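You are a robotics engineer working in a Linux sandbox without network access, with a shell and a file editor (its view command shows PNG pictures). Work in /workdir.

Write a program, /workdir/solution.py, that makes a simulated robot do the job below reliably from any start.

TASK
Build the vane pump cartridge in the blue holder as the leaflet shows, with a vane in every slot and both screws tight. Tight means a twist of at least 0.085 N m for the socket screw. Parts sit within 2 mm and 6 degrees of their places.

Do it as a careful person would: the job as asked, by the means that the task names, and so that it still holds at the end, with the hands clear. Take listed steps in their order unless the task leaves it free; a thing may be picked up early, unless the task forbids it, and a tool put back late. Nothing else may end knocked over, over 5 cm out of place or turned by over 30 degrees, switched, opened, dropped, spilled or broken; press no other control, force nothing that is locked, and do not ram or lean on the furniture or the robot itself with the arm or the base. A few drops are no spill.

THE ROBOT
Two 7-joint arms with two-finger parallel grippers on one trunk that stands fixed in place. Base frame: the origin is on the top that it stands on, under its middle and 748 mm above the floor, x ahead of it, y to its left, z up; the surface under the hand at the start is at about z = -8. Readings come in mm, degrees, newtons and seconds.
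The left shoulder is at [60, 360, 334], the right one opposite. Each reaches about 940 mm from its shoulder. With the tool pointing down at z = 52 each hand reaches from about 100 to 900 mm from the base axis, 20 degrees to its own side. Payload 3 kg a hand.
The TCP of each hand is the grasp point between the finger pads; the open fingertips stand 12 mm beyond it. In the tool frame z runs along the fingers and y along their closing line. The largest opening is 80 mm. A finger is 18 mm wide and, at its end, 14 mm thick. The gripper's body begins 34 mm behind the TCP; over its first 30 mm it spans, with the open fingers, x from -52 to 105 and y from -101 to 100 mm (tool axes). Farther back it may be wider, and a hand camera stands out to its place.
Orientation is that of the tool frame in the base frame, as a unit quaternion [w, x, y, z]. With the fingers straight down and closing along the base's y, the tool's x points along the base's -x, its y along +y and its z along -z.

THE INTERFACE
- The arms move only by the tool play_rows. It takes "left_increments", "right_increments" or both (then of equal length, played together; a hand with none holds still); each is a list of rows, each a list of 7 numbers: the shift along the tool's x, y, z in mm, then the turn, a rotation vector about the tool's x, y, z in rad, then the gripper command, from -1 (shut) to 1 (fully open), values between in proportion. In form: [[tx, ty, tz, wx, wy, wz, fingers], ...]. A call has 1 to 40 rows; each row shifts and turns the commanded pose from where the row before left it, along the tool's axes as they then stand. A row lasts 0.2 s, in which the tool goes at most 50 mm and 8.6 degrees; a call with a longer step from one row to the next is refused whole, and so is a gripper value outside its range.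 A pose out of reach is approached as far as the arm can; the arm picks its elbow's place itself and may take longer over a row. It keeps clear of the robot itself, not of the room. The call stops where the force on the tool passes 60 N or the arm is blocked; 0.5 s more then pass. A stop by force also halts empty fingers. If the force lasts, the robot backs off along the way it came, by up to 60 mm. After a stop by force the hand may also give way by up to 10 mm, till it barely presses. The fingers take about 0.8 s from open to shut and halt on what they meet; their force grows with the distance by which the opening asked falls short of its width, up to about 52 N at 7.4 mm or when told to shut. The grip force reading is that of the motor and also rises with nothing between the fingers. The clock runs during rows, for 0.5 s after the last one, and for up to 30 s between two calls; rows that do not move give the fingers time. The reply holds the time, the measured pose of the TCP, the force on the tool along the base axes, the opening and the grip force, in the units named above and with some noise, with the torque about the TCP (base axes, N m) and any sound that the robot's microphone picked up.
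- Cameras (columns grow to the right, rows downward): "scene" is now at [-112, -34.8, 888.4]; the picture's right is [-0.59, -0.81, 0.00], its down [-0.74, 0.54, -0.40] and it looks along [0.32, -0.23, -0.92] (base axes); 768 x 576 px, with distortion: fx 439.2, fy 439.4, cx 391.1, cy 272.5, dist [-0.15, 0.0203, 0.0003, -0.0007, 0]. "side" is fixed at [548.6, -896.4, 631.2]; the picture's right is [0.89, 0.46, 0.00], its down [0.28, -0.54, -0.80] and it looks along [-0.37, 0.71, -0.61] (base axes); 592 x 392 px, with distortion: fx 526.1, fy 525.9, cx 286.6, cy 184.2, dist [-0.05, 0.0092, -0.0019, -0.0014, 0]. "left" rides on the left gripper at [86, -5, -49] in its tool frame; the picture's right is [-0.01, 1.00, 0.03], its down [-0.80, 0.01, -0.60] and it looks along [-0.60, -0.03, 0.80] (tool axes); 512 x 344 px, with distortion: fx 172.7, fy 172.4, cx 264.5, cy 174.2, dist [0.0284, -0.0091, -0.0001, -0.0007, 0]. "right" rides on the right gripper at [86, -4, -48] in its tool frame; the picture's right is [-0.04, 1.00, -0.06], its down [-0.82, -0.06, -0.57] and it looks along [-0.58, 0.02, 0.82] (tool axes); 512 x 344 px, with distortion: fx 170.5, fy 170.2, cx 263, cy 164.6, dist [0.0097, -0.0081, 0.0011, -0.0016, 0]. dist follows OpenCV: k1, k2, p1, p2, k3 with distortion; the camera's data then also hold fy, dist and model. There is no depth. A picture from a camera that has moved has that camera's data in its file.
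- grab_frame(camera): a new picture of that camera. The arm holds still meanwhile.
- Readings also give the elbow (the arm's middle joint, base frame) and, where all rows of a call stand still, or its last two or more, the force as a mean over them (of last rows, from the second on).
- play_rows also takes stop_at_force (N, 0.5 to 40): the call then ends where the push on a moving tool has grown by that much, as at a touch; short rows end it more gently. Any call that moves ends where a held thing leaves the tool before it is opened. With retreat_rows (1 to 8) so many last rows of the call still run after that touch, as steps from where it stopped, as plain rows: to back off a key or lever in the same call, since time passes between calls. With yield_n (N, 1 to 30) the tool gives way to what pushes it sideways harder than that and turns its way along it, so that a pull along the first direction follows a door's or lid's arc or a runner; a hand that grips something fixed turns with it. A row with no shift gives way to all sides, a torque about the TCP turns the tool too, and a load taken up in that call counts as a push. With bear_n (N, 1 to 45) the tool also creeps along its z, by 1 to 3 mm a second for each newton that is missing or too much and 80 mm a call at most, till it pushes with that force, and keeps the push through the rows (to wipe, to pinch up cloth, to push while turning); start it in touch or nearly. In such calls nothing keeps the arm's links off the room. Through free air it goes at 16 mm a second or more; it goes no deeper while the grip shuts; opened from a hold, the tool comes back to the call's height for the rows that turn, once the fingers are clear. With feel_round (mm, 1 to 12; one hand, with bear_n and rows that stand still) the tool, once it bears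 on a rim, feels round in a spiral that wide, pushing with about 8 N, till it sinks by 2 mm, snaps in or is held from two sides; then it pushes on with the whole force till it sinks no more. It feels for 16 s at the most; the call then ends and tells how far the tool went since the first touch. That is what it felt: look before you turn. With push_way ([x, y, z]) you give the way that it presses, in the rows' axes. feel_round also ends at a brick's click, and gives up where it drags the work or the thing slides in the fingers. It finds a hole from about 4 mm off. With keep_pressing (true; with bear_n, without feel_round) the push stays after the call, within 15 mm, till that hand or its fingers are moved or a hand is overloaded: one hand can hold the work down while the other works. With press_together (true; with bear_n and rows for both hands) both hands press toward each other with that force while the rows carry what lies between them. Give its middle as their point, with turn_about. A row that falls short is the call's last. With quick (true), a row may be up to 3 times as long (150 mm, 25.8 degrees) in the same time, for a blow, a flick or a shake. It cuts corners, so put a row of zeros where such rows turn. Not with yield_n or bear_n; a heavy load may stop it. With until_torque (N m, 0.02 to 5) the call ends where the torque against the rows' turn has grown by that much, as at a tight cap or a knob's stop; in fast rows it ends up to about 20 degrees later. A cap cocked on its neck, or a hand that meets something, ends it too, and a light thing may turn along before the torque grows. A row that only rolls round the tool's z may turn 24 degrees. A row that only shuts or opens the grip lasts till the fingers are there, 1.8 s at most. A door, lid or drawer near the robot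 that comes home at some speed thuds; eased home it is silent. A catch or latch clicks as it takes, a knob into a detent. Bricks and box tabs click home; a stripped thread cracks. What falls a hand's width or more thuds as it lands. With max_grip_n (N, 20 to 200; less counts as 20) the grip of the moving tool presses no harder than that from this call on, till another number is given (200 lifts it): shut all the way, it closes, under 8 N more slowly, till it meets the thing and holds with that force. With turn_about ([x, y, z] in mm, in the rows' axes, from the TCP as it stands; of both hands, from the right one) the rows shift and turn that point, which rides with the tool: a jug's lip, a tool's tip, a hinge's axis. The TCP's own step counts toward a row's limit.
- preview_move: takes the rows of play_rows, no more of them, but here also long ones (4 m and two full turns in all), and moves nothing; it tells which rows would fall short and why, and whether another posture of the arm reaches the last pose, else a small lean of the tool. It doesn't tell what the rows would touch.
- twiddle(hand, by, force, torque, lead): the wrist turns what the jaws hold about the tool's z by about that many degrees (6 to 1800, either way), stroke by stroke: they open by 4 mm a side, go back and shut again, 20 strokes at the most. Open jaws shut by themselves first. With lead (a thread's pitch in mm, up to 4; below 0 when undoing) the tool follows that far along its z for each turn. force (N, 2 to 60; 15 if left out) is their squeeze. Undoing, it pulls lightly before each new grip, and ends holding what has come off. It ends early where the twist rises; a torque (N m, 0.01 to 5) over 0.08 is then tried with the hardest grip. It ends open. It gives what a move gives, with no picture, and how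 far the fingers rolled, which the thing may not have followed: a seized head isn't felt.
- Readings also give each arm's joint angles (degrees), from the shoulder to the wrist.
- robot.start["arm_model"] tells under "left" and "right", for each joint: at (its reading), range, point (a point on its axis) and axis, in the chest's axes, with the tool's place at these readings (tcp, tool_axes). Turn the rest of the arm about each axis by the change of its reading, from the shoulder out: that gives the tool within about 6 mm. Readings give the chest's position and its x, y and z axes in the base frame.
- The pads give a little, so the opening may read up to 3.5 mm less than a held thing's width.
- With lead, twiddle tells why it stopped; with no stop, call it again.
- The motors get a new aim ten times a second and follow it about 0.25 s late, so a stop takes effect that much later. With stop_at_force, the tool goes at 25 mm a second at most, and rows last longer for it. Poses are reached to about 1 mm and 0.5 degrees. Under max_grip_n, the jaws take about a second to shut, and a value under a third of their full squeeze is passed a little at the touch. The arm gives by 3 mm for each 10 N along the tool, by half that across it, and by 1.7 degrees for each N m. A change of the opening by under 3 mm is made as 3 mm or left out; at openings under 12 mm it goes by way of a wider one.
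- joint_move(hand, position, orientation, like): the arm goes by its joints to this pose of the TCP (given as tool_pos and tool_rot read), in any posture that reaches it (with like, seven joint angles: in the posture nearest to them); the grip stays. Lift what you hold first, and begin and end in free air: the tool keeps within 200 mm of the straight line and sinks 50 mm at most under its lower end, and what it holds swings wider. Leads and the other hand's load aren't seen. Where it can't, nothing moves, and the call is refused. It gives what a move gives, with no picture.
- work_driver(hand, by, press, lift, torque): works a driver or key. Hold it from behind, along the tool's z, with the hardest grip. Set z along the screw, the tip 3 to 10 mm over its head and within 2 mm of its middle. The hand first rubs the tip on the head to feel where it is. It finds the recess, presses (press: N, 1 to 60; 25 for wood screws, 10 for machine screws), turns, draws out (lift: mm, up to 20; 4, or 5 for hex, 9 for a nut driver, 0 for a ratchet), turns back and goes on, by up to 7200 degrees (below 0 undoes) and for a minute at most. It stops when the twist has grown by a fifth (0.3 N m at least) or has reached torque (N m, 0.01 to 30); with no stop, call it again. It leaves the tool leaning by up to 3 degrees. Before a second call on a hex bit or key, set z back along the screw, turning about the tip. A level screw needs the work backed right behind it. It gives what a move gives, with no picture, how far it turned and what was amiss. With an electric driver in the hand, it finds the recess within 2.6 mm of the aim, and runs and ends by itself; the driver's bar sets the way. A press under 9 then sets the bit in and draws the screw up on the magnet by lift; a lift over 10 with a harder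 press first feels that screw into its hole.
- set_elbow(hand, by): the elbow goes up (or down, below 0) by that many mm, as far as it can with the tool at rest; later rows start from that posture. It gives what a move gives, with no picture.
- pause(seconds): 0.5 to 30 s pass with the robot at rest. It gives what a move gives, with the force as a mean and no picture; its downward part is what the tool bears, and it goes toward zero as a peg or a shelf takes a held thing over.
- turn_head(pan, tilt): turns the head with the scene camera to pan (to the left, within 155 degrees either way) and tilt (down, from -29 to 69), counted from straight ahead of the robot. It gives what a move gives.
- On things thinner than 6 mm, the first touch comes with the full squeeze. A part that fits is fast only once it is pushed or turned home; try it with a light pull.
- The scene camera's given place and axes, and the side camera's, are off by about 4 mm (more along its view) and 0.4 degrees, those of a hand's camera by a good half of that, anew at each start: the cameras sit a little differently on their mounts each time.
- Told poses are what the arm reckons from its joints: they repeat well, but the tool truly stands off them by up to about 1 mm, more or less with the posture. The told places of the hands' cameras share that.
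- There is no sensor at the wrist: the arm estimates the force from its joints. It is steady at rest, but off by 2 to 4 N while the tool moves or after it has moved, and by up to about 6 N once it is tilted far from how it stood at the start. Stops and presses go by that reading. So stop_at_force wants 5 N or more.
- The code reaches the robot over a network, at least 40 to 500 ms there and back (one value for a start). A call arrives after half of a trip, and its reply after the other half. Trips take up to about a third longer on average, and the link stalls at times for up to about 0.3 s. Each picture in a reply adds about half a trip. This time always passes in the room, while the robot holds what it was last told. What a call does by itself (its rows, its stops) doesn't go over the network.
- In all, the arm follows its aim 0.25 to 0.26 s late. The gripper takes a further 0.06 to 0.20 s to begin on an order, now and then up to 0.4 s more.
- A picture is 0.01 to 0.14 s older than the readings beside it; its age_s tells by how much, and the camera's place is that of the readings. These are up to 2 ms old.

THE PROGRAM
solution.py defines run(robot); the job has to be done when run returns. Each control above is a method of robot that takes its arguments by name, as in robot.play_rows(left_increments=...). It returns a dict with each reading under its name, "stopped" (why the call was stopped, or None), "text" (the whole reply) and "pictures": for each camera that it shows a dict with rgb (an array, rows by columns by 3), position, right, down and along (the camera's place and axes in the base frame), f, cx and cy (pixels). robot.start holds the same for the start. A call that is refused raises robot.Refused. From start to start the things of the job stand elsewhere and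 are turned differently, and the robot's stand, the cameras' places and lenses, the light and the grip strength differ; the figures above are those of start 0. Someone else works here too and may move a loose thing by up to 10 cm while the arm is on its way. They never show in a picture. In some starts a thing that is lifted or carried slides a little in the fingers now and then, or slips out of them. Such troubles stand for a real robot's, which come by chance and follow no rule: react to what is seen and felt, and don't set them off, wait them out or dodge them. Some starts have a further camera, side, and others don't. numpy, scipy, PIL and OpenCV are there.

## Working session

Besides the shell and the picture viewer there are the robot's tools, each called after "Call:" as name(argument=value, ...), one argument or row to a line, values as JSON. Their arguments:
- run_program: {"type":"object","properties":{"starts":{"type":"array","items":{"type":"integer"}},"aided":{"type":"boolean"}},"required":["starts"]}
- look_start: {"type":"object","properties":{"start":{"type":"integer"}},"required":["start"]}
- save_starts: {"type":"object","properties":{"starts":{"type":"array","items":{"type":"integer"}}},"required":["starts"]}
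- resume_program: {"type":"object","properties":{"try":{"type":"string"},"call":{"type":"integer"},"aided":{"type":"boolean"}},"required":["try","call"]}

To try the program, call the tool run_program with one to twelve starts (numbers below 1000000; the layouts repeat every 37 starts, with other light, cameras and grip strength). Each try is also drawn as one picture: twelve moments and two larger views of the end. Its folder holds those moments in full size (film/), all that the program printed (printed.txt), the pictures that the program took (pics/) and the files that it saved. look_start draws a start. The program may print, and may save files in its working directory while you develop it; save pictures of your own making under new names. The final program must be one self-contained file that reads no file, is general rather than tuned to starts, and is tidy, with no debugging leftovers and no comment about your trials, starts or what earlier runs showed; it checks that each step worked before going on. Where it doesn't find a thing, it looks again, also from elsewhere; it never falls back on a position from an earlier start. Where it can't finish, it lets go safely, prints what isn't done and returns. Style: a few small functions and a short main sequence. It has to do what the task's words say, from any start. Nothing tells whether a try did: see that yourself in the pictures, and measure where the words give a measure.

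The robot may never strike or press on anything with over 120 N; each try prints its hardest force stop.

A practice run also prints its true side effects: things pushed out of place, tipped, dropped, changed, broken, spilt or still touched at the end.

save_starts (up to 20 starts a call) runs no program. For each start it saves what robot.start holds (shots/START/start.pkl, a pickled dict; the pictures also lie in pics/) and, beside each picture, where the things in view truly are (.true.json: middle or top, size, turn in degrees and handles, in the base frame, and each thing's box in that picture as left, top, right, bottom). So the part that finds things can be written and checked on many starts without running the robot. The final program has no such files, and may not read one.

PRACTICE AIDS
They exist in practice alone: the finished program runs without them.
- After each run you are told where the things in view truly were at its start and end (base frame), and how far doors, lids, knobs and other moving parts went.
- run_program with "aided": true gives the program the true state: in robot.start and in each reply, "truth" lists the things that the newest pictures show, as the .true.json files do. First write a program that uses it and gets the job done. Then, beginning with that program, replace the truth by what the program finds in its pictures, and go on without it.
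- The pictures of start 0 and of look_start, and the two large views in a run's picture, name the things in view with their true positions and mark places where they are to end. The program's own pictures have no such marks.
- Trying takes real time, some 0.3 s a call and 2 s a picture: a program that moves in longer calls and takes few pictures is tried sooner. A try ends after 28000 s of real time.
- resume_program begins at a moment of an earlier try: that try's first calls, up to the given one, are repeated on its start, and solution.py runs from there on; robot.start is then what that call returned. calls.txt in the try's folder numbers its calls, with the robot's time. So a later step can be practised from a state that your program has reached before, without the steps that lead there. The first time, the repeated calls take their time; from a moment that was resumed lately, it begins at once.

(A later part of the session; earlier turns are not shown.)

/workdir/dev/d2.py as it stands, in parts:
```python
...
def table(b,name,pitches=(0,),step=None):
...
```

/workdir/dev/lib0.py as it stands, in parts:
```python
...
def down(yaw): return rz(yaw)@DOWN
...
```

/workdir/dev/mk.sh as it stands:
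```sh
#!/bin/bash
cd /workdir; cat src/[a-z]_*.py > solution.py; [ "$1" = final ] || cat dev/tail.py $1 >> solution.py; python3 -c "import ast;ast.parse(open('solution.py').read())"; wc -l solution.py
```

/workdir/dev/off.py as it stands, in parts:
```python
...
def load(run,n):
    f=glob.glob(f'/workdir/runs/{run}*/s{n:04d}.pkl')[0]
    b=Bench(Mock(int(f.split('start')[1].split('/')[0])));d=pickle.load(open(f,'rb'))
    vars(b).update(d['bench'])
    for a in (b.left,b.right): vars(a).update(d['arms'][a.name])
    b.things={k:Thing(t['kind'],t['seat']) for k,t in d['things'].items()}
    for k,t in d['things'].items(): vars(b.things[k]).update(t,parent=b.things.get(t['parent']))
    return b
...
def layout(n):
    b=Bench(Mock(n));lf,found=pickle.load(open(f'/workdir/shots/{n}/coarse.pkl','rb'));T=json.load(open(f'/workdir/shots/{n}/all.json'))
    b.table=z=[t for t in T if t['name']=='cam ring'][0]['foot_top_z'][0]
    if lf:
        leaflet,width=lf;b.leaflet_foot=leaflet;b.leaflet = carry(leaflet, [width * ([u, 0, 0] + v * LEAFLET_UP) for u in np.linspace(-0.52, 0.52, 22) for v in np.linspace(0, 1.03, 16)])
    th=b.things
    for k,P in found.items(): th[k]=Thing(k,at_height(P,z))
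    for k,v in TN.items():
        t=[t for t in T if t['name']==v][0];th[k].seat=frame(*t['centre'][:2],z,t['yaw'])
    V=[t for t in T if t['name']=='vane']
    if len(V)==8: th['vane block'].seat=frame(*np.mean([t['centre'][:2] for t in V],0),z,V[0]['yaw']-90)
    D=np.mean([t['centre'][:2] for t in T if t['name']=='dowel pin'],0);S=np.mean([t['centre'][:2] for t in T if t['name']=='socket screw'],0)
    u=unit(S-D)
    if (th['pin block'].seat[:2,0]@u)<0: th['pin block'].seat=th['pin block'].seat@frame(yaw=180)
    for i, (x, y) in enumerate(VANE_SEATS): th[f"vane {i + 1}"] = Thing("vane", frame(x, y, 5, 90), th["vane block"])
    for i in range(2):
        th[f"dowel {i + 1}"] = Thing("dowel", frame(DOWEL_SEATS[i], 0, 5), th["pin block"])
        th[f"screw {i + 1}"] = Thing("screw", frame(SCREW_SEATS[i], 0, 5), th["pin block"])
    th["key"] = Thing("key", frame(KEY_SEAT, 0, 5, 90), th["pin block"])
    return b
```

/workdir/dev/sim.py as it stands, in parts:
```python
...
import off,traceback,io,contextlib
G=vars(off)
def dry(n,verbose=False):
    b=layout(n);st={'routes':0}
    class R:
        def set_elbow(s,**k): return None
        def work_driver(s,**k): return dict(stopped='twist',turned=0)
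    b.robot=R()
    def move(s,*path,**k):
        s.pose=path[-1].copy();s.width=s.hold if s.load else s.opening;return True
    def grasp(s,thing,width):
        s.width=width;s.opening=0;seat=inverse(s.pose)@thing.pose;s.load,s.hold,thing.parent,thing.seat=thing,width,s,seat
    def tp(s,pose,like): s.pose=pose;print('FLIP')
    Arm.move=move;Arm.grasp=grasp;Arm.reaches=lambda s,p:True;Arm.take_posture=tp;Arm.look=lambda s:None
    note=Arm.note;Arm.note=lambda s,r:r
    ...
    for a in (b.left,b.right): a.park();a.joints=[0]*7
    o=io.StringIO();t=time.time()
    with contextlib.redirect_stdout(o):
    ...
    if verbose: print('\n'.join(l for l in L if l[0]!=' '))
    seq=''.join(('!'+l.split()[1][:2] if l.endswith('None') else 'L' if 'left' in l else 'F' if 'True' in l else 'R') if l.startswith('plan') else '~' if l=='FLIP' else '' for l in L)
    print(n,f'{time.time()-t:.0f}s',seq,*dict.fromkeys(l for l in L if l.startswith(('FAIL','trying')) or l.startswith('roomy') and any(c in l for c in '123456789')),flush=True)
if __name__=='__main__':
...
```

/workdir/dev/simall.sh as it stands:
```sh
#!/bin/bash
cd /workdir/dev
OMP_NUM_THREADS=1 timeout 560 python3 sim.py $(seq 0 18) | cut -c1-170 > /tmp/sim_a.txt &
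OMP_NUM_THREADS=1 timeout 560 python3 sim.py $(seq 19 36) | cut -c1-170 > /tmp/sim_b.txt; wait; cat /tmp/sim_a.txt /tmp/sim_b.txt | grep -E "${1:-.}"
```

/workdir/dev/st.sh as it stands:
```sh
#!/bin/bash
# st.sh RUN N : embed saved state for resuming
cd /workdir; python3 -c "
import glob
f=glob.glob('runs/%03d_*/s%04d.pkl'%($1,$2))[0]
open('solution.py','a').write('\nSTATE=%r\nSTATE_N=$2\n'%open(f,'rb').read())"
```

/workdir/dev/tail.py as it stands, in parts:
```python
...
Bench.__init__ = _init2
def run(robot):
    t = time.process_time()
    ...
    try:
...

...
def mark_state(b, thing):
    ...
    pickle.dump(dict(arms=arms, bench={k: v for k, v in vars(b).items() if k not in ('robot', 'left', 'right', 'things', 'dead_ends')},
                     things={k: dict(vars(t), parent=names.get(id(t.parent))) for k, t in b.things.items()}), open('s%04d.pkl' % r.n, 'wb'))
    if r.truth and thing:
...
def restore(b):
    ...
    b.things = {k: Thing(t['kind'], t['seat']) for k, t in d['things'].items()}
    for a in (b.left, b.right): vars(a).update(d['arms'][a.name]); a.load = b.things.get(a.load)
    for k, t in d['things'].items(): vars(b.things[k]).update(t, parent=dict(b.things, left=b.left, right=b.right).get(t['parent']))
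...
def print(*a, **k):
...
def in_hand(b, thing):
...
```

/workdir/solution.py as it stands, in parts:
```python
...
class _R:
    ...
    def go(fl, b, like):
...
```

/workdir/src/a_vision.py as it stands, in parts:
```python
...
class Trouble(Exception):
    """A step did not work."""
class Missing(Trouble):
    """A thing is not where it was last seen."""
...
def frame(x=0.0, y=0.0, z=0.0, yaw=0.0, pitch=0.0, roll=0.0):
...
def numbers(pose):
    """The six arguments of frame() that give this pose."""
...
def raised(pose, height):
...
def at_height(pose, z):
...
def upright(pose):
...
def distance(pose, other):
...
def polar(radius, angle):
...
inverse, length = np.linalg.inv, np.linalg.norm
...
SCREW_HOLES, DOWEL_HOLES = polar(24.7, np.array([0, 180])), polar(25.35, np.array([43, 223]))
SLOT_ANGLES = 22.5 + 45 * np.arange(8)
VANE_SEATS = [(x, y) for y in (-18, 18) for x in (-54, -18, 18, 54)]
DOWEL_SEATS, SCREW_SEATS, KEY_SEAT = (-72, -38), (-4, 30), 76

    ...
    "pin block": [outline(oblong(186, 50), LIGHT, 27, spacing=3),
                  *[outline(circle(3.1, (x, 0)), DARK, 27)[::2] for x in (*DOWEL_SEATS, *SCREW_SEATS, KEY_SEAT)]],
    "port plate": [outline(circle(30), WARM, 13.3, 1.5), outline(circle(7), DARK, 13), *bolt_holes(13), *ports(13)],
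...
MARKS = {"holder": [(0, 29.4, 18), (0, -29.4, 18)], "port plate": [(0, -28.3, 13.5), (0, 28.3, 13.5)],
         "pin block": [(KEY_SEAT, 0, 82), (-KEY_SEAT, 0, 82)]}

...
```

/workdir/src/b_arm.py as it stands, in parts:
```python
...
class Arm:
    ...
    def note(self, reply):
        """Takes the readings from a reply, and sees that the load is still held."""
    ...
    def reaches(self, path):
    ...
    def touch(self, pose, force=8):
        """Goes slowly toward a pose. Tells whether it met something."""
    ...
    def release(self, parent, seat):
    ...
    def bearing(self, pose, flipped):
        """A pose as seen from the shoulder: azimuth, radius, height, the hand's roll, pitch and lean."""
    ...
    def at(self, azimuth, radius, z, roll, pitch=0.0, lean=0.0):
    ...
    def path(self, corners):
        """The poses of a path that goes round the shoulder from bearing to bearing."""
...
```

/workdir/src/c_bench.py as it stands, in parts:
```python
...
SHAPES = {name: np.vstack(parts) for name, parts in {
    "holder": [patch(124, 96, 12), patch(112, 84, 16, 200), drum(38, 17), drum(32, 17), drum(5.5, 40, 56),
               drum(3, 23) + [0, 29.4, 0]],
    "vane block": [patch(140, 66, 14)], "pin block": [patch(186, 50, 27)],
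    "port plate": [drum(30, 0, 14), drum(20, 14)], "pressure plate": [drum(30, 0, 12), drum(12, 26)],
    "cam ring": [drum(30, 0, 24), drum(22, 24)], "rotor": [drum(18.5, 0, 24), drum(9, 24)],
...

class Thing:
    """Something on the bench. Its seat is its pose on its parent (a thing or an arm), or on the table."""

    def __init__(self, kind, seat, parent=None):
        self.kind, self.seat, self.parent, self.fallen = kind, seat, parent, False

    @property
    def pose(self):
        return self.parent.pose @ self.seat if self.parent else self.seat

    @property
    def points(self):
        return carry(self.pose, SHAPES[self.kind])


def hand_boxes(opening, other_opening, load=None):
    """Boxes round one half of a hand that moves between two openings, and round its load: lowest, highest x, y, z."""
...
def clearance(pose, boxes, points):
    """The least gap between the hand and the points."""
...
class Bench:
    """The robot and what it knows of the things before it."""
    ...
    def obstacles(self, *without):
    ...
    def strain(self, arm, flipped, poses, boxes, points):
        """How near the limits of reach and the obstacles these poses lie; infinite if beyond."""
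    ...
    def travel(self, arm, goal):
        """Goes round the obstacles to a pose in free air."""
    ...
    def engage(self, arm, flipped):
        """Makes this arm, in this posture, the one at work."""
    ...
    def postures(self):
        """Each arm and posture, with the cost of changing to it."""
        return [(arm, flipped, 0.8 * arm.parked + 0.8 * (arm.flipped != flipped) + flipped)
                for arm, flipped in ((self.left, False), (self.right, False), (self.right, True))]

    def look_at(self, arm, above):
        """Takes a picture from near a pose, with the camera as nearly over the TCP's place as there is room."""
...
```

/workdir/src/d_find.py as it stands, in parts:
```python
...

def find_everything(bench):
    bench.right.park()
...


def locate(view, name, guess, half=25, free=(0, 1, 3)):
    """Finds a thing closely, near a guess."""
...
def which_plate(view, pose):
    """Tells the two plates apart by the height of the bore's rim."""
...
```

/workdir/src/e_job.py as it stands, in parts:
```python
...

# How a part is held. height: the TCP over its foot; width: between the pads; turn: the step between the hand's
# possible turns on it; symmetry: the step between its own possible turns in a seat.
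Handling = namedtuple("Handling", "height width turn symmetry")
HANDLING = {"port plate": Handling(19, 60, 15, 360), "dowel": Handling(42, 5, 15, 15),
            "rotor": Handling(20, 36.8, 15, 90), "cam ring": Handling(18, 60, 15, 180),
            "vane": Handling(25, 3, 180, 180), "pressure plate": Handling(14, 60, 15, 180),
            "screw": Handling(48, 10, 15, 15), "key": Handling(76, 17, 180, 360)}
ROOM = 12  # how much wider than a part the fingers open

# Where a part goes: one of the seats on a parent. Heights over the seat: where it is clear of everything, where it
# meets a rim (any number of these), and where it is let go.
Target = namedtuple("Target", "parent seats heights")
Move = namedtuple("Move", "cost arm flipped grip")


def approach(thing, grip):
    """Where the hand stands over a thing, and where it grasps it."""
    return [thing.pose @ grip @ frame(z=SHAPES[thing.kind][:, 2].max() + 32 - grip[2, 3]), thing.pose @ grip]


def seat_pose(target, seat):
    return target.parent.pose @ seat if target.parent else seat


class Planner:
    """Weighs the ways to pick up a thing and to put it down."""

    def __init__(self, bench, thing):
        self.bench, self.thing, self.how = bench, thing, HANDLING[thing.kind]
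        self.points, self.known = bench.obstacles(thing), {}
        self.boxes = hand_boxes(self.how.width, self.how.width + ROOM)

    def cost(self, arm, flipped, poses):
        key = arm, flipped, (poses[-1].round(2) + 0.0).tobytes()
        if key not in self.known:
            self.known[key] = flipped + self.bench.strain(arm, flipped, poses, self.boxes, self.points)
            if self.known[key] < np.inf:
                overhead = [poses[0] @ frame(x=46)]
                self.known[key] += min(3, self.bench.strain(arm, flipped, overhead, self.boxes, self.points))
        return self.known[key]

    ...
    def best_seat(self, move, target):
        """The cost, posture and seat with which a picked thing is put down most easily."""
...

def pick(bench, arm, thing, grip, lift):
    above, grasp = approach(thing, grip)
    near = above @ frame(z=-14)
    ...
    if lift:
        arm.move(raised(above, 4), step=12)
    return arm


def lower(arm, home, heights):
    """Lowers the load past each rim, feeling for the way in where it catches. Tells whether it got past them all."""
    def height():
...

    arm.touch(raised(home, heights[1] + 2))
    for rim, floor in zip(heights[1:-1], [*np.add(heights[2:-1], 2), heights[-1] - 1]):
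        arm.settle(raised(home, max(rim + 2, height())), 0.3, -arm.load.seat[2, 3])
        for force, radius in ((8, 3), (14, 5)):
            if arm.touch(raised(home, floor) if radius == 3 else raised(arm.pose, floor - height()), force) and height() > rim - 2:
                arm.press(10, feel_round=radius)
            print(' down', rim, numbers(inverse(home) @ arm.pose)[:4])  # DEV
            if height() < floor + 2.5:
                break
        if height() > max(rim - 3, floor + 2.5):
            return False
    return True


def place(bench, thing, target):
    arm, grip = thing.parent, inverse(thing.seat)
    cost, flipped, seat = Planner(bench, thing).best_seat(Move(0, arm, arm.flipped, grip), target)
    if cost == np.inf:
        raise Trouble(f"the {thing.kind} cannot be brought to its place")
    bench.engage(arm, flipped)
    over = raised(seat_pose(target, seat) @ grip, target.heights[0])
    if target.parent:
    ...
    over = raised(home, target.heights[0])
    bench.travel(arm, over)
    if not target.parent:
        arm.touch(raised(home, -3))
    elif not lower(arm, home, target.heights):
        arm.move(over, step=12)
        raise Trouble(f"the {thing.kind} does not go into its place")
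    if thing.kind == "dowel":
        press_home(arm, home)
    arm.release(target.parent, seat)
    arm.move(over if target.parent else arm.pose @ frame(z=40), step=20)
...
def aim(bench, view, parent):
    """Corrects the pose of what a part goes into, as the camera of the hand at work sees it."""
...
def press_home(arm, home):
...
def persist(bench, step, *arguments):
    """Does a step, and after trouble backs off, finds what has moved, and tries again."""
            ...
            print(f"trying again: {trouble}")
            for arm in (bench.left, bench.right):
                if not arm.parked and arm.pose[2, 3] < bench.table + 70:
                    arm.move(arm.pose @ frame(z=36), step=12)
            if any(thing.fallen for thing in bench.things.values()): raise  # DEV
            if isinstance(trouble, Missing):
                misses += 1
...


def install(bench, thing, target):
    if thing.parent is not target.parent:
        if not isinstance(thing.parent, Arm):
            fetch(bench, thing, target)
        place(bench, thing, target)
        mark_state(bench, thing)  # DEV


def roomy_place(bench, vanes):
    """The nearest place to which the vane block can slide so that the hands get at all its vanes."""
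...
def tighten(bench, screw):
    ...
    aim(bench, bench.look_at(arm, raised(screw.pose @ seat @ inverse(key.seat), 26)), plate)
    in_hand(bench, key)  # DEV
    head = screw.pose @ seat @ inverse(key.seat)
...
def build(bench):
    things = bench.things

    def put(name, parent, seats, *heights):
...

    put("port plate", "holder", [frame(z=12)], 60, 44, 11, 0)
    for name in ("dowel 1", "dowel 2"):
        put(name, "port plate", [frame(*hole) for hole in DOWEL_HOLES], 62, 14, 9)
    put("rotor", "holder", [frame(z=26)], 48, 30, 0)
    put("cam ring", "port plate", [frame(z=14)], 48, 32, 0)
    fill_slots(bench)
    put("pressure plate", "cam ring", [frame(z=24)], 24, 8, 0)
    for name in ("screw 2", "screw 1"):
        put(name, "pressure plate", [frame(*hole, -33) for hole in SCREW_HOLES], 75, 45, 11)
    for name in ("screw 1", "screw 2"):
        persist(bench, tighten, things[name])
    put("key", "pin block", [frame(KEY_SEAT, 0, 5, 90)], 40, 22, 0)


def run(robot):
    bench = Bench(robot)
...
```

Call:
resume_program(
  try="032_start18",
  call=48,
)

```text
start 18: the program ran to its end; ended at 115 s after 13 calls; force stops 0; side effects: vp lower is still touched; picture: runs/035_start18/film.png
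truly, at the start (base frame, mm): notched port plate middle [84.0, -179.0, 2.0], turned 112.0 degrees; slotted rotor middle [350.0, -28.0, 6.0], turned 140.0 degrees; cam ring middle [168.0, 73.0, 7.0], turned 119.0 degrees; hubbed pressure plate middle [418.0, -47.0, 8.0], turned 107.0 degrees; vane middle [175.0, -231.0, 11.0], turned -159.0 degrees; vane middle [188.0, -264.0, 11.0], turned -159.0 degrees; vane middle [201.0, -298.0, 11.0], turned -159.0 degrees; vane middle [213.0, -332.0, 11.0], turned -159.0 degrees; vane middle [208.0, -218.0, 11.0], turned -156.0 degrees; vane middle [221.0, -252.0, 11.0], turned -159.0 degrees; vane middle [234.0, -285.0, 11.0], turned -159.0 degrees; vane middle [247.0, -319.0, 11.0], turned -159.0 degrees; dowel pin middle [443.0, -216.0, 23.0], turned 98.0 degrees; dowel pin middle [438.0, -250.0, 23.0], turned 19.0 degrees; socket screw middle [432.0, -283.0, 25.0], turned -45.0 degrees; socket screw middle [427.0, -317.0, 25.0], turned 55.0 degrees
truly, at the end (base frame, mm): notched port plate middle [9.0, -644.0, 28.0], turned -180.0 degrees; slotted rotor middle [350.0, -28.0, 6.0], turned 140.0 degrees; cam ring middle [168.0, 73.0, 7.0], turned 119.0 degrees; hubbed pressure plate middle [418.0, -47.0, 8.0], turned 107.0 degrees; vane middle [188.0, -264.0, 11.0], turned -159.0 degrees; vane middle [201.0, -298.0, 11.0], turned -159.0 degrees; vane middle [213.0, -332.0, 11.0], turned -159.0 degrees; vane middle [208.0, -218.0, 11.0], turned -156.0 degrees; vane middle [221.0, -252.0, 11.0], turned -159.0 degrees; vane middle [234.0, -285.0, 11.0], turned -159.0 degrees; vane middle [247.0, -319.0, 11.0], turned -159.0 degrees; socket screw middle [432.0, -283.0, 25.0], turned -45.0 degrees; socket screw middle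 [427.0, -317.0, 25.0], turned 55.0 degrees; vane block middle [211.0, -275.0, 2.0], turned -69.0 degrees
```

```bash
cd /workdir; cat runs/035*/out.txt
```

```text
OK  True (-100, 240, 110, -90) [-112, 0, 0, 158, -145, -20, 45] [ -46.    8.  -60.  154. -162.  -23.   68.] 59.2 107.4 3
MV (-100, 270, 70, -90) True [ -67.   18.  -43.  151. -141.  -20.   44.] 59.2
REF False (-100, 330, 100, 35) [-100, -20, 0, 165, 0, 40, -90] it found no way there; nothing moved 1
REF False (-100, 330, 40, 35) [-100, -20, 0, 165, 0, 40, -90] it found no way there; nothing moved 0
MV (-100, 290, 40, -90) True [ -76.   24.  -34.  148. -133.  -18.   36.] 59.2
REF False (-100, 330, 100, 35) [-100, -20, 0, 165, 0, 40, -90] it found no way there; nothing moved 0
REF False (-100, 330, 40, 35) [-100, -20, 0, 165, 0, 40, -90] it found no way there; nothing moved 0
MV (-100, 290, 40, -125) True [ -71.   25.  -41.  150. -123.  -20.   60.] 59.2
REF False (-100, 330, 100, 35) [-100, -20, 0, 165, 0, 40, -90] it found no way there; nothing moved 1
REF False (-100, 330, 40, 35) [-100, -20, 0, 165, 0, 40, -90] it found no way there; nothing moved 1
calls 13 cpu 0
```

```bash
cd /workdir; cat > dev/x1.py <<'E'
def _run(robot):
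    b=Bench(robot);restore(b);a=b.right
    def show(t): print(t,np.round(a.bearing(a.pose,False)),np.round(a.joints),robot.last.get('right_elbow'))
    def scan():
        az=a.bearing(a.pose,False)[0]
        for z in (30,90,170):
            s=''
            for roll in (-55,35,125):
                last=None
                for r in range(280,150,-10):
                    if not a.reaches(a.path([a.bearing(a.pose,False),np.array([az,r,z+30,roll,0,0]),np.array([az,r,z,roll,0,0])])): break
                    last=r
                s+=f' {roll}:{last} [{robot.last["text"][:110] if z==90 else ""}]'
            print('  z',z,s)
    b.travel(a,a.at(20,310,150,35));show('start');scan()
    for by in (-100,-100,-100):
        a.note(robot.set_elbow(hand='right',by=by));show('elbow');scan()
    a.move(a.at(20,250,150,35));show('in');a.move(a.at(20,330,150,35));show('out')
E
dev/mk.sh dev/x1.py; sed -i 's#runs/%03d_\*/s%04d.pkl.%(\$1,\$2)#runs/$1*/s%04d.pkl'"'"'%$2#' dev/st.sh; cat dev/st.sh; dev/st.sh 032_start18 33
```

```text
1177 solution.py
#!/bin/bash
# st.sh RUN N : embed saved state for resuming
cd /workdir; python3 -c "
import glob
f=glob.glob('runs/$1*/s%04d.pkl'%$2)[0]
open('solution.py','a').write('\nSTATE=%r\nSTATE_N=$2\n'%open(f,'rb').read())"
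```

Call:
resume_program(
  try="032_start18",
  call=33,
)

```text
start 18: the program ran to its end; ended at 121 s after 143 calls; force stops 0; side effects: none; picture: runs/036_start18/film.png
truly, at the start (base frame, mm): notched port plate middle [84.0, -179.0, 2.0], turned 112.0 degrees; slotted rotor middle [350.0, -28.0, 6.0], turned 140.0 degrees; cam ring middle [168.0, 73.0, 7.0], turned 119.0 degrees; hubbed pressure plate middle [418.0, -47.0, 8.0], turned 107.0 degrees; vane middle [175.0, -231.0, 11.0], turned -159.0 degrees; vane middle [188.0, -264.0, 11.0], turned -159.0 degrees; vane middle [201.0, -298.0, 11.0], turned -159.0 degrees; vane middle [213.0, -332.0, 11.0], turned -159.0 degrees; vane middle [208.0, -218.0, 11.0], turned -156.0 degrees; vane middle [221.0, -252.0, 11.0], turned -159.0 degrees; vane middle [234.0, -285.0, 11.0], turned -159.0 degrees; vane middle [247.0, -319.0, 11.0], turned -159.0 degrees; dowel pin middle [443.0, -216.0, 23.0], turned 98.0 degrees; dowel pin middle [438.0, -250.0, 23.0], turned 19.0 degrees; socket screw middle [432.0, -283.0, 25.0], turned -45.0 degrees; socket screw middle [427.0, -317.0, 25.0], turned 55.0 degrees
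truly, at the end (base frame, mm): notched port plate middle [84.0, -179.0, 2.0], turned 112.0 degrees; slotted rotor middle [350.0, -28.0, 6.0], turned 140.0 degrees; cam ring middle [168.0, 73.0, 7.0], turned 119.0 degrees; hubbed pressure plate middle [418.0, -47.0, 8.0], turned 107.0 degrees; vane middle [175.0, -231.0, 11.0], turned -159.0 degrees; vane middle [188.0, -264.0, 11.0], turned -159.0 degrees; vane middle [201.0, -298.0, 11.0], turned -159.0 degrees; vane middle [213.0, -332.0, 11.0], turned -159.0 degrees; vane middle [208.0, -218.0, 11.0], turned -156.0 degrees; vane middle [221.0, -252.0, 11.0], turned -159.0 degrees; vane middle [234.0, -285.0, 11.0], turned -159.0 degrees; vane middle [247.0, -319.0, 11.0], turned -159.0 degrees; dowel pin middle [443.0, -216.0, 23.0], turned 98.0 degrees; dowel pin middle [438.0, -250.0, 23.0], turned 19.0 degrees; socket screw middle [432.0, -283.0, 25.0], turned -45.0 degrees; socket screw middle [427.0, -317.0, 25.0], turned 55.0 degrees
```

```bash
cd /workdir; cat runs/036*/out.txt
```

```text
start [ 20. 310. 150.  35.   0.  -0.] [  6. -20.  18. 172.  13.  28. -99.] [21.0, -339.1, 658.0]
  z 30  -55:240 [] 35:240 [] 125:None []
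  z 90  -55:260 [right hand would fall short: row 11, 12 (row 11: the arm would meet the robot's body; short by 5.0 mm and 6.0 ] 35:260 [right hand would fall short: row 3 (row 3: joint 4 at its end (1 is at the shoulder); short by 11.0 mm and 0.0] 125:280 [right hand would fall short: row 12 (row 12: joint 4, 7 at its end (1 is at the shoulder); short by 5.0 mm and]
  z 170  -55:260 [] 35:260 [] 125:270 []
elbow [ 20. 310. 150.  35.   0.  -0.] [ -40.  -50.   76.  167.   66.   54. -134.] [-63.0, -153.1, 555.1]
  z 30  -55:240 [] 35:240 [] 125:None []
  z 90  -55:260 [right hand would fall short: row 11, 12 (row 11: the arm would meet the robot's body; short by 5.0 mm and 7.0 ] 35:260 [right hand would fall short: row 3 (row 3: joint 4 at its end (1 is at the shoulder); short by 11.0 mm and 0.0] 125:280 [right hand would fall short: row 12 (row 12: joint 4, 7 at its end (1 is at the shoulder); short by 5.0 mm and]
  z 170  -55:260 [] 35:260 [] 125:270 []
elbow [ 20. 310. 150.  35.   0.  -0.] [ -44.  -66.   81.  165.   75.   69. -139.] [-84.8, -103.1, 474.2]
  z 30  -55:240 [] 35:240 [] 125:None []
  z 90  -55:260 [right hand would fall short: row 11, 12 (row 11: the arm would meet the robot's body; short by 5.0 mm and 7.0 ] 35:260 [right hand would fall short: row 3 (row 3: joint 4 at its end (1 is at the shoulder); short by 11.0 mm and 0.0] 125:280 [right hand would fall short: row 12 (row 12: joint 4, 7 at its end (1 is at the shoulder); short by 5.0 mm and]
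  z 170  -55:260 [] 35:260 [] 125:270 []
elbow [ 20. 311. 150.  35.   0.  -0.] [ -44.  -66.   81.  165.   75.   69. -139.] [-84.8, -103.1, 474.2]
  z 30  -55:240 [] 35:240 [] 125:None []
  z 90  -55:260 [right hand would fall short: row 11, 12 (row 11: the arm would meet the robot's body; short by 5.0 mm and 7.0 ] 35:260 [right hand would fall short: row 3 (row 3: joint 4 at its end (1 is at the shoulder); short by 11.0 mm and 0.0] 125:280 [right hand would fall short: row 12 (row 12: joint 4, 7 at its end (1 is at the shoulder); short by 5.0 mm and]
  z 170  -55:260 [] 35:260 [] 125:270 []
in [ 20. 260. 151.  35.  -0.  -0.] [ -35.  -79.   80.  174.   79.   80. -139.] [-145.9, -118.0, 408.8]
out [ 20. 302. 150.  35.  -0.   0.] [ -44.  -74.   82.  166.   78.   77. -140.] [-97.1, -91.1, 432.0]
calls 176 cpu 0
```

```bash
cd /workdir
python3 - <<'E'
s=open('src/e_job.py').read()
a=s.index('# How a part is held.');b=s.index('def pick(bench')
new='''# How a part is held. height: the TCP over its foot; width: between the pads; turn: the step between the hand's
# possible turns on it.
Handling = namedtuple("Handling", "height width turn")
HANDLING = {"port plate": Handling(19, 60, 15), "dowel": Handling(42, 5, 15), "rotor": Handling(20, 36.8, 15),
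            "cam ring": Handling(18, 60, 15), "vane": Handling(25, 3, 180), "pressure plate": Handling(14, 60, 15),
            "screw": Handling(48, 10, 15), "key": Handling(76, 17, 180)}
ROOM = 12  # how much wider than a part the fingers open

# Where a part goes: one of the seats on a parent. Heights over the seat: where it is clear of everything, where it
# meets a rim (any number of these), and where it is let go.
Target = namedtuple("Target", "parent seats heights")
Move = namedtuple("Move", "cost arm flipped grip seat", defaults=[None] * 4)


def turns(seats, step):
    return [seat @ frame(yaw=yaw) for seat in seats for yaw in range(0, 360, step)]


def seat_pose(target, seat):
    return target.parent.pose @ seat if target.parent else seat


def approach(kind, pose, grip):
    """Where the hand stands over a part, and where it grasps it."""
    return [pose @ grip @ frame(z=SHAPES[kind][:, 2].max() + 32 - grip[2, 3]), pose @ grip]


def cheapest(moves):
    return min(moves, key=lambda move: move.cost, default=Move(np.inf))


class Planner:
    """Weighs the ways to pick up a thing and to put it down. A way that is barred costs infinitely much."""

    def __init__(self, bench, thing, *ignored):
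        self.bench, self.thing, self.how = bench, thing, HANDLING[thing.kind]
        self.points, self.known = bench.obstacles(thing, *ignored), {}
        self.boxes = hand_boxes(self.how.width, self.how.width + ROOM)

    def cost(self, arm, flipped, poses):
        key = arm, flipped, (poses[-1].round(2) + 0.0).tobytes()
        if key not in self.known:
            self.known[key] = self.bench.strain(arm, flipped, poses, self.boxes, self.points)
            if self.known[key] < np.inf:
                overhead = [poses[0] @ frame(x=46)]
                self.known[key] += min(3, self.bench.strain(arm, flipped, overhead, self.boxes, self.points))
        return self.known[key]

    def put_down(self, move, target):
        """Completes a move with the free seat that is reached most easily."""
        taken = [other.seat for other in self.bench.things.values() if other is not self.thing and other.store
                 and self.thing.store and other.parent is target.parent]
        return cheapest(move._replace(seat=seat, cost=move.cost + self.cost(move.arm, move.flipped, [
            raised(seat_pose(target, seat) @ move.grip, target.heights[end]) for end in (0, -1)]))
            for seat in target.seats if all(distance(seat, other) > 3 for other in taken))

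    def transfer(self, start, target, pitches=(0,)):
        grips = [frame(0, 0, self.how.height + abs(pitch) / 12, turn, pitch)
                 for turn in range(0, 360, self.how.turn) for pitch in pitches]
        picks = [Move(change + 4 * (1 - grip[2, 2]) + self.cost(arm, flipped, approach(self.thing.kind, start, grip)),
                      arm, flipped, grip) for grip in grips for arm, flipped, change in self.bench.postures()]
        best = Move(np.inf)
        for move in sorted(picks, key=lambda move: move.cost):
            if move.cost < best.cost - 0.5:
                best = cheapest([best, self.put_down(move, target)])
        return best


def free_spots(bench, thing):
    """The places on the table, near the holder, that have the most room round them."""
    points, holder = bench.obstacles(thing), bench.things["holder"].pose
    spots = [frame(x, y, bench.table) for x in range(170, 421, 25) for y in range(-250, 201, 25)]

    def room(spot):
        gaps = length(points[:, :2] - spot[:2, 3], axis=1) - np.clip(points[:, 2] - bench.table, 0, 70)
        return min(gaps.min(), 60) - 0.05 * distance(spot, holder)

    return Target(None, turns(sorted(spots, key=room)[-3:], 45), (25, 0))


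def stopovers(bench, thing, target):
    """The places to put a thing aside from which it is brought to the target most easily."""
    planner, store = Planner(bench, thing), thing.store or free_spots(bench, thing)
    costs = [planner.transfer(seat_pose(store, seat), target).cost for seat in store.seats]
    return store._replace(seats=[seat for seat, cost in zip(store.seats, costs) if cost <= min(costs) + 3])


def fetch(bench, thing, target, pitches=(0,), lift=True):
    """Picks up a thing, if a hand can bring it to the target. It first looks, till plan and picture agree."""
    for _ in range(5):
        move = Planner(bench, thing).transfer(thing.pose, target, pitches)
        print('plan', thing.kind, round(float(move.cost), 1), move.cost < np.inf and (move.arm.name, move.flipped, numbers(move.grip)[3:5].round().tolist()))  # DEV
        if move.cost == np.inf:
            return False
        arm, before, root = move.arm, thing.pose, thing.parent or thing
        bench.engage(arm, move.flipped)
        arm.opening = HANDLING[thing.kind].width + ROOM
        view = bench.look_at(arm, approach(thing.kind, before, move.grip)[0])
        root.seat = locate(view, root.kind, root.pose)
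        if thing.kind == "port plate" != which_plate(view, thing.pose):
            other = bench.things["pressure plate"]
            thing.seat, other.seat = other.seat, thing.seat
        if distance(before, thing.pose) < 6 and abs(numbers(inverse(before) @ thing.pose)[3]) < 6:
            pick(bench, arm, thing, move.grip, lift)
            return True
    raise Missing(f"the {thing.kind} is not seen clearly")


'''
s=s[:a]+new+s[b:]
s=s.replace('above, grasp = approach(thing, grip)','above, grasp = approach(thing.kind, thing.pose, grip)')
s=s.replace('''        arm.move(raised(above, 4), step=12)
    return arm
''','''        arm.move(raised(above, 4), step=12)
''')
s=s.replace('''    cost, flipped, seat = Planner(bench, thing).best_seat(Move(0, arm, arm.flipped, grip), target)
    if cost == np.inf:
        raise Trouble(f"the {thing.kind} cannot be brought to its place")
    bench.engage(arm, flipped)
''','''    seat = best_seat(bench, thing, target)
    if seat is None:
        raise Trouble(f"the {thing.kind} cannot be put down")
''')
s=s.replace('''def place(bench''','''def best_seat(bench, thing, target):
    """The seat for a thing that is held, if its hand gets to one."""
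    move = Planner(bench, thing).put_down(Move(0, thing.parent, thing.parent.flipped, inverse(thing.seat)), target)
    return move.seat if move.cost < np.inf else None


def take(bench, thing, target):
    """Gets a thing into a hand that can bring it to the target, if need be by way of a stopover."""
    for _ in range(2):
        if best_seat(bench, thing, target) is not None if thing.held else fetch(bench, thing, target):
            return thing.parent
        aside = stopovers(bench, thing, target)
        if thing.held or fetch(bench, thing, aside, (0,) if thing.store else (-25, -15, 0, 15, 30, 42, 52)):
            place(bench, thing, aside)
    raise Missing(f"no hand can take the {thing.kind}")


def place(bench''')
s=s.replace('''    if thing.parent is not target.parent:
        if not isinstance(thing.parent, Arm):
            fetch(bench, thing, target)
''','''    if thing.parent is not target.parent or all(distance(thing.seat, seat) > 6 for seat in target.seats):
        take(bench, thing, target)
''')
a=s.index('def roomy_place');b=s.index('    in_hand(bench, key)')
s=s[:a]+'''def roomy_place(bench, vanes, target):
    """The nearest place to which the vane block can slide, by its last vane, so that all vanes can be put in."""
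    block, handle = vanes[0].parent, vanes[-1]
    planner, body = Planner(bench, handle, block, *vanes), np.array([[[-70, -33, -10, 70, 33, 40]]])
    others = planner.points[planner.points[:, 2] < bench.table + 32]
    least = min(clearance(block.pose, body, others) - 1, 10)
    slides = [(0, 0, 0), *product(range(20, 161, 20), range(0, 360, 20), (0, -25, 25, -50, 50))]
    best = Move(np.inf, seat=block.pose)
    for way, heading, turn in sorted(slides, key=lambda slide: slide[0] + abs(slide[2])):
        poses = [frame(*polar(share * way, heading)) @ handle.pose @ frame(yaw=share * turn) @ inverse(handle.seat)
                 for share in (0.25, 0.5, 0.75, 1)]
        effort = (way > 0) * 2 + (way + abs(turn)) / 30
        if effort < best.cost - 3 and all(clearance(pose, body, others) > least for pose in poses):
            costs = [planner.transfer(poses[-1] @ vane.seat, target).cost for vane in vanes]
            if max(costs) + effort < best.cost and planner.transfer(handle.pose, slid(handle, poses[-1])).cost < np.inf:
                best = Move(max(costs) + effort, seat=poses[-1])
    print('roomy', numbers(inverse(block.pose) @ best.seat)[:4].round(), round(best.cost))  # DEV
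    return best.seat


def slid(vane, goal):
    return Target(Thing("vane block", goal), [vane.seat], (30, 14))


def slide_block(bench, vane, goal):
    """Slides the vane block over the table, by one of its vanes."""
    block, seat = vane.parent, vane.seat
    if distance(block.pose, goal) > 12:
        if not fetch(bench, vane, slid(vane, goal), lift=False):
            raise Missing("no hand can slide the vane block")
        arm = vane.parent
        ends = [arm.pose, at_height(goal @ seat @ inverse(vane.seat), arm.pose[2, 3])]
        arm.move(*arm.path([arm.bearing(pose, arm.flipped) for pose in ends]), stop_at_force=15)
        block.seat = at_height(upright(vane.pose @ inverse(seat)), bench.table)
        arm.release(block, seat)
        arm.move(raised(arm.pose, 32), step=12)


def fill_slots(bench):
    """Puts in the vanes. If the arm's base hides some, their block is slid out, and back before the last one."""
    block, slots = bench.things["vane block"], [frame(*polar(14.2, angle), 0, angle) for angle in SLOT_ANGLES]
    target = Target(bench.things["rotor"], turns(slots, 180), (48, 24, 21))
    vanes = [thing for thing in bench.things.values() if thing.parent is block]
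    if not vanes: return  # DEV
    handle = min(vanes, key=lambda vane: Planner(bench, vane).transfer(vane.pose, target).cost)
    vanes.sort(key=lambda vane: (vane is handle, -length(vane.pose[:3, 3] - bench.left.shoulder)))
    start, roomy = block.pose, roomy_place(bench, vanes, target)
    persist(bench, slide_block, handle, roomy)
    for vane in vanes:
        if vane is handle and distance(start, roomy) > 12:
            persist(bench, slide_block, handle, start)
        persist(bench, install, vane, target)


def tighten(bench, screw):
    key, plate = bench.things["key"], bench.things["pressure plate"]
    target = Target(screw, turns([frame(z=51)], 15), (26, 13))
    arm = take(bench, key, target)
    seat = best_seat(bench, key, target)
    aim(bench, bench.look_at(arm, raised(screw.pose @ seat @ inverse(key.seat), 26)), plate)
'''+s[b:]
a=s.index('    put("port plate"');b=s.index('def run(')
s=s[:a]+'''    put("port plate", "holder", [frame(z=12)], 60, 44, 11, 0)
    for name in ("dowel 1", "dowel 2"):
        put(name, "port plate", turns([frame(*hole) for hole in DOWEL_HOLES], 15), 62, 14, 12)
    put("rotor", "holder", turns([frame(z=26)], 90), 48, 30, 0)
    put("cam ring", "port plate", turns([frame(z=14)], 180), 48, 32, 0)
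    fill_slots(bench)
    put("pressure plate", "cam ring", turns([frame(z=24)], 180), 24, 8, 0)
    for name in ("screw 2", "screw 1"):
        put(name, "pressure plate", turns([frame(*hole, -33) for hole in SCREW_HOLES], 15), 75, 45, 11)
    for name in ("screw 1", "screw 2"):
        persist(bench, tighten, things[name])
    put("key", "pin block", [frame(KEY_SEAT, 0, 5, 90)], 40, 22, 0)


'''+s[b:]
s=s.replace('''            if arm.touch(raised(home, floor) if radius == 3 else raised(arm.pose, floor - height()), force) and height() > rim - 2:''','''            if arm.touch(raised(home, floor - 2) if radius == 3 else raised(arm.pose, floor - 4 - height()), force) and height() > rim - 1.5:''')
s=s.replace('''[*np.add(heights[2:-1], 2), heights[-1] - 1]''','''[*np.add(heights[2:-1], 4), heights[-1]]''')
s=s.replace('''if height() < floor + 2.5:''','''if height() < floor + 1.5:''').replace('max(rim - 3, floor + 2.5)','max(rim - 3, floor + 1.5)')
open('src/e_job.py','w').write(s)

s=open('src/c_bench.py').read()
s=s.replace('''    """Something on the bench. Its seat is its pose on its parent (a thing or an arm), or on the table."""

    def __init__(self, kind, seat, parent=None):
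        self.kind, self.seat, self.parent, self.fallen = kind, seat, parent, False
''','''    """Something on the bench. Its seat is its pose on its parent (a thing or an arm), or on the table.

    A part too slender to stand by itself has a store: the seats of the block that it comes in.
    """

    def __init__(self, kind, seat, store=None):
        self.kind, self.seat, self.store, self.fallen = kind, seat, store, False
        self.parent = store and store.parent

    @property
    def held(self):
        return isinstance(self.parent, Arm)
''')
s=s.replace('0.8 * (arm.flipped != flipped) + flipped)','0.8 * (arm.flipped != flipped) + FLIP * flipped)').replace('class Thing:','FLIP = 4\n\n\nclass Thing:')
open('src/c_bench.py','w').write(s)

s=open('src/d_find.py').read()
a=s.index('    things = bench.things\n    for i, (x, y)');b=s.index('    for arm in (bench.left, bench.right):\n        calibrate')
s=s[:a]+'    stock(bench.things)\n'+s[b:]
s=s.replace('def find_everything','''def stock(things):
    """Adds the parts that stand in the two blocks."""
    vanes = Target(things["vane block"], turns([frame(x, y, 5, 90) for x, y in VANE_SEATS], 180), (34, 9, 0))
    pins = Target(things["pin block"], turns([frame(x, 0, 5, 90) for x in PIN_SEATS.values()], 30), (40, 22, 0))
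    for i, seat in enumerate(vanes.seats[::2]):
        things[f"vane {i + 1}"] = Thing("vane", seat, vanes)
    for name, seat in zip(PIN_SEATS, pins.seats[::12]):
        things[name] = Thing(name.split()[0], seat, pins)


def find_everything''')
open('src/d_find.py','w').write(s)
s=open('src/a_vision.py').read()
s=s.replace('DOWEL_SEATS, SCREW_SEATS, KEY_SEAT = (-72, -38), (-4, 30), 76','PIN_SEATS = {"dowel 1": -72, "dowel 2": -38, "screw 1": -4, "screw 2": 30, "key": 76}')
s=s.replace('(*DOWEL_SEATS, *SCREW_SEATS, KEY_SEAT)','PIN_SEATS.values()').replace('[(KEY_SEAT, 0, 82), (-KEY_SEAT, 0, 82)]','[(76, 0, 82), (-76, 0, 82)]')
open('src/a_vision.py','w').write(s)
s=open('src/e_job.py').read().replace('frame(KEY_SEAT,','frame(PIN_SEATS["key"],');open('src/e_job.py','w').write(s)
s=open('dev/off.py').read()
a=s.index('    for i, (x, y) in enumerate(VANE');s=s[:a]+'    stock(th)\n    return b\n'
s=s.replace("    for k,t in d['things'].items(): vars(b.things[k]).update(t,parent=b.things.get(t['parent']))","    stock(b.things)\n    for k,t in d['things'].items(): vars(b.things[k]).update(t,parent=dict(b.things,left=b.left,right=b.right).get(t['parent']))")
open('dev/off.py','w').write(s)
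s=open('dev/tail.py').read()
s=s.replace("things={k: dict(vars(t), parent=names.get(id(t.parent)))","things={k: dict({x: y for x, y in vars(t).items() if x != 'store'}, parent=names.get(id(t.parent)))")
s=s.replace("    for a in (b.left, b.right): vars(a).update(d['arms']","    stock(b.things)\n    for a in (b.left, b.right): vars(a).update(d['arms']")
open('dev/tail.py','w').write(s)
s=open('dev/sim.py').read()
s=s.replace("l.endswith('None')","l.endswith('inf False')").replace("l.startswith('roomy') and any(c in l for c in '123456789')","l.startswith('roomy') and any(c in l.split(']')[0] for c in '123456789')").replace("G=vars(off)","G=vars(off)\nimport os\nif 'FLIP' in os.environ: Bench.postures=(lambda f:lambda s:f(s)[:2])(Bench.postures)")
s=s.replace("print(n,f'{time.time()-t:.0f}s',seq,","print(n,f'{time.time()-t:.0f}s',seq,'max',max((float(l.split('(')[0].split()[-1]),l.split()[1]) for l in L if l.startswith('plan') and 'inf' not in l),")
open('dev/sim.py','w').write(s)
E
dev/simall.sh 'FAIL|trying|~|!|\(1[0-9]\.|\(2[0-9]\.'; echo; FLIP=0 dev/simall.sh 'FAIL|\(1[4-9]\.|\(2[0-9]\.|^(0|22|15|32|7|33|34) '
```

```text
0 18s LLL!roLLLF~FFFFFFFL~!scRLL!keRLR max (14.0, 'vane')
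3 7s LLLRLLLLLLLLLRRLR max (10.1, 'vane')
4 6s RRR!roRRRLLLLLLLLLLLRLL max (9.2, 'vane') roomy [ 70. -39.   0.  -0.] 13
7 10s LLLLLRRRRRRLLRRLLLR max (11.0, 'port') roomy [ -2. -44.   0. -25.] 9
9 6s LLL!roRLLRRRRRRRRRRLLLR max (9.6, 'vane') roomy [-11.  39.   0.   0.] 9
10 6s RRRRRLLLLLLLLLLLRLL max (11.0, 'pressure') roomy [ 17. -25.   0.  25.] 9
12 10s LLLL!caL!caL!caL!caL!caL!caLLRRRRRRRLLRLR max (8.2, 'vane') trying again: the left hand finds no way to [-122. -140.   38.] trying again: the left hand finds no wa
17 8s LLLRRRLLLLLLLLLLLRLL max (9.7, 'vane') trying again: the right hand finds no way to [ 39. 183.  53.] roomy [-10. -59.   0.   0.] 10
20 5s RRRLLLLLLLLLLLLLRLL max (10.0, 'vane') roomy [ 15. -14.   0.  -0.] 10
21 8s RRR!roRRRLLLLLLLLLLLRLL max (7.7, 'vane') roomy [ -9. -10.   0.  50.] 11
22 9s LLL!roLLLLLLLLLLLLLLF~!scR~L!keRLR max (24.8, 'screw') roomy [120.   2.   0.   0.] 17
24 2s LLLLLRRRRRLLLLRRR max (10.2, 'screw')
26 7s !poRRRRRRLLLLLLLLLLLRLL max (8.0, 'vane') roomy [ 35. -39.   0.  25.] 10
27 7s LLLLLRRRRRRRRRLLRLR max (11.7, 'vane') roomy [-24.  36.   0. -25.] 11
28 3s LLLLLLLLLLLLLLLLRLR max (17.1, 'screw') roomy [104. -20.   0. -25.] 13
29 5s LLLLLRRLLLLLLLLLL max (10.8, 'vane')
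30 6s LLLLLLLLLLLLLLLRLLL max (10.1, 'vane') roomy [  5.  81.   0. -25.] 13
32 12s LLLLRRRRRRRRRRRLLLR max (11.0, 'vane') roomy [-97. -26.   0.   0.] 11
33 10s LLL!roLLLF~FL~LLLLLLLLL max (12.6, 'vane')
34 2s LLLLLRRRRRRLLLRRR max (14.9, 'port')

0 10s LLL!roLLLRRRR!vaR!vaR!vaR!vaR!vaR!vaR!vaR!vaR!vaR!vaR!vaR!vaR!vaR!vaR!vaR!vaR max (19.4, 'vane') roomy [-59.  75.   0.  50.] 19 trying again: no hand can take the v
7 7s LLLLLRRRRRRLLRRLLLR max (11.0, 'port') roomy [ -2. -44.   0. -25.] 9
15 9s LLLLLRRLLRRLLRRLRLR max (9.3, 'vane') roomy [-46. -50.   0. -50.] 11
22 7s LLL!roLLLLLLLLLLLLLL!scRL!scRL!keRLR max (15.5, 'dowel') roomy [120.   2.   0.   0.] 17
28 2s LLLLLLLLLLLLLLLLRLR max (17.1, 'screw') roomy [104. -20.   0. -25.] 13
32 8s LLLLRRRRRRRRRRRLLLR max (11.0, 'vane') roomy [-97. -26.   0.   0.] 11
33 7s LLL!roLLLLLLLLLLLLLLLLL max (12.5, 'vane') roomy [18. -8.  0.  0.] 13
34 2s LLLLLRRRRRRLLLRRR max (14.9, 'port')
```

```bash
cd /workdir; python3 - <<'E'
s=open('src/c_bench.py').read()
s=s.replace('FLIP * flipped','6 * flipped').replace('FLIP = 4\n\n\n','')
open('src/c_bench.py','w').write(s)
s=open('src/e_job.py').read()
s=s.replace('''            if any(thing.fallen for thing in bench.things.values()): raise  # DEV
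''','')
s=s.replace('''def install(bench, thing, target):
''','''def recover(bench, thing):
    arm = bench.left if bench.right.parked else bench.right
    arm.opening = 80
    view = bench.look_at(arm, at_height(upright(arm.pose), bench.table + 130))
    fallen(bench, thing)  # DEV
    if thing.store: return  # DEV
    thing.fallen, thing.seat = False, at_height(thing.seat, bench.table)
    thing.seat = locate(view, thing.kind, thing.seat, 90)


def install(bench, thing, target):
    if thing.fallen:
        recover(bench, thing)
    if thing.fallen: return  # DEV
''')
s=s.replace('''    elif not lower(arm, home, target.heights):
        arm.move(over, step=12)
        raise Trouble(f"the {thing.kind} does not go into its place")
    if thing.kind == "dowel":
        press_home(arm, home)
''','''    elif not lower(arm, home, target.heights) or press_fit and not press_home(arm, home):
        arm.move(over, step=12)
        raise Trouble(f"the {thing.kind} does not go into its place")
''').replace('''    if thing.kind == "dowel":
        feel_top''','''    if press_fit:
        feel_top''').replace('''    bench.travel(arm, over)
    if not target.parent:''','''    bench.travel(arm, over)
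    press_fit = thing.kind == "dowel" and target.parent.kind == "port plate"
    if not target.parent:''').replace('''numbers(inverse(home) @ arm.pose)[:4])  # DEV


def feel_top''','''numbers(inverse(home) @ arm.pose)[:4])  # DEV
    return (arm.pose - home)[2, 3] < 8


def feel_top''')
open('src/e_job.py','w').write(s)
s=open('dev/tail.py').read()
s+='''def fallen(b, thing):
    r = b.robot
    mark_state(b, None)
    print('FALLEN', thing.kind, r.n, numbers(thing.pose)[:4].round(), 'holder', numbers(b.things['holder'].pose)[:4].round())
    if r.truth:
        c = thing.pose[:3, 3]; key = thing.kind.split()[0]
        t = min([t for t in r.truth if key in t['name']] or [None], key=lambda t: t and length(t['centre'][:2] - c[:2]) - t['tilt'])
        if t: print(' FALLEN at', np.array(t['centre']) - [0, 0, b.table], 'tilt', t['tilt'])
'''
open('dev/tail.py','w').write(s)
E
cat > dev/sum.sh <<'E'
#!/bin/bash
for d in /workdir/runs/$1*; do echo "== ${d##*/} $(tail -1 $d/out.txt)"; grep -E "${2:-trying|EXC|FALLEN|HEARD|not done|roomy \[[^]]*[1-9]}" $d/out.txt | sed -E 's/ +/ /g;s/([0-9]\.[0-9])[0-9]+/\1/g;s/trying again: //' | cut -c1-${3:-160} | uniq -c | sed -E 's/^ *1 //;s/^ *([0-9]+) /\1x /' | head -${4:-14}; done
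E
dev/mk.sh
```

```text
1214 solution.py
```

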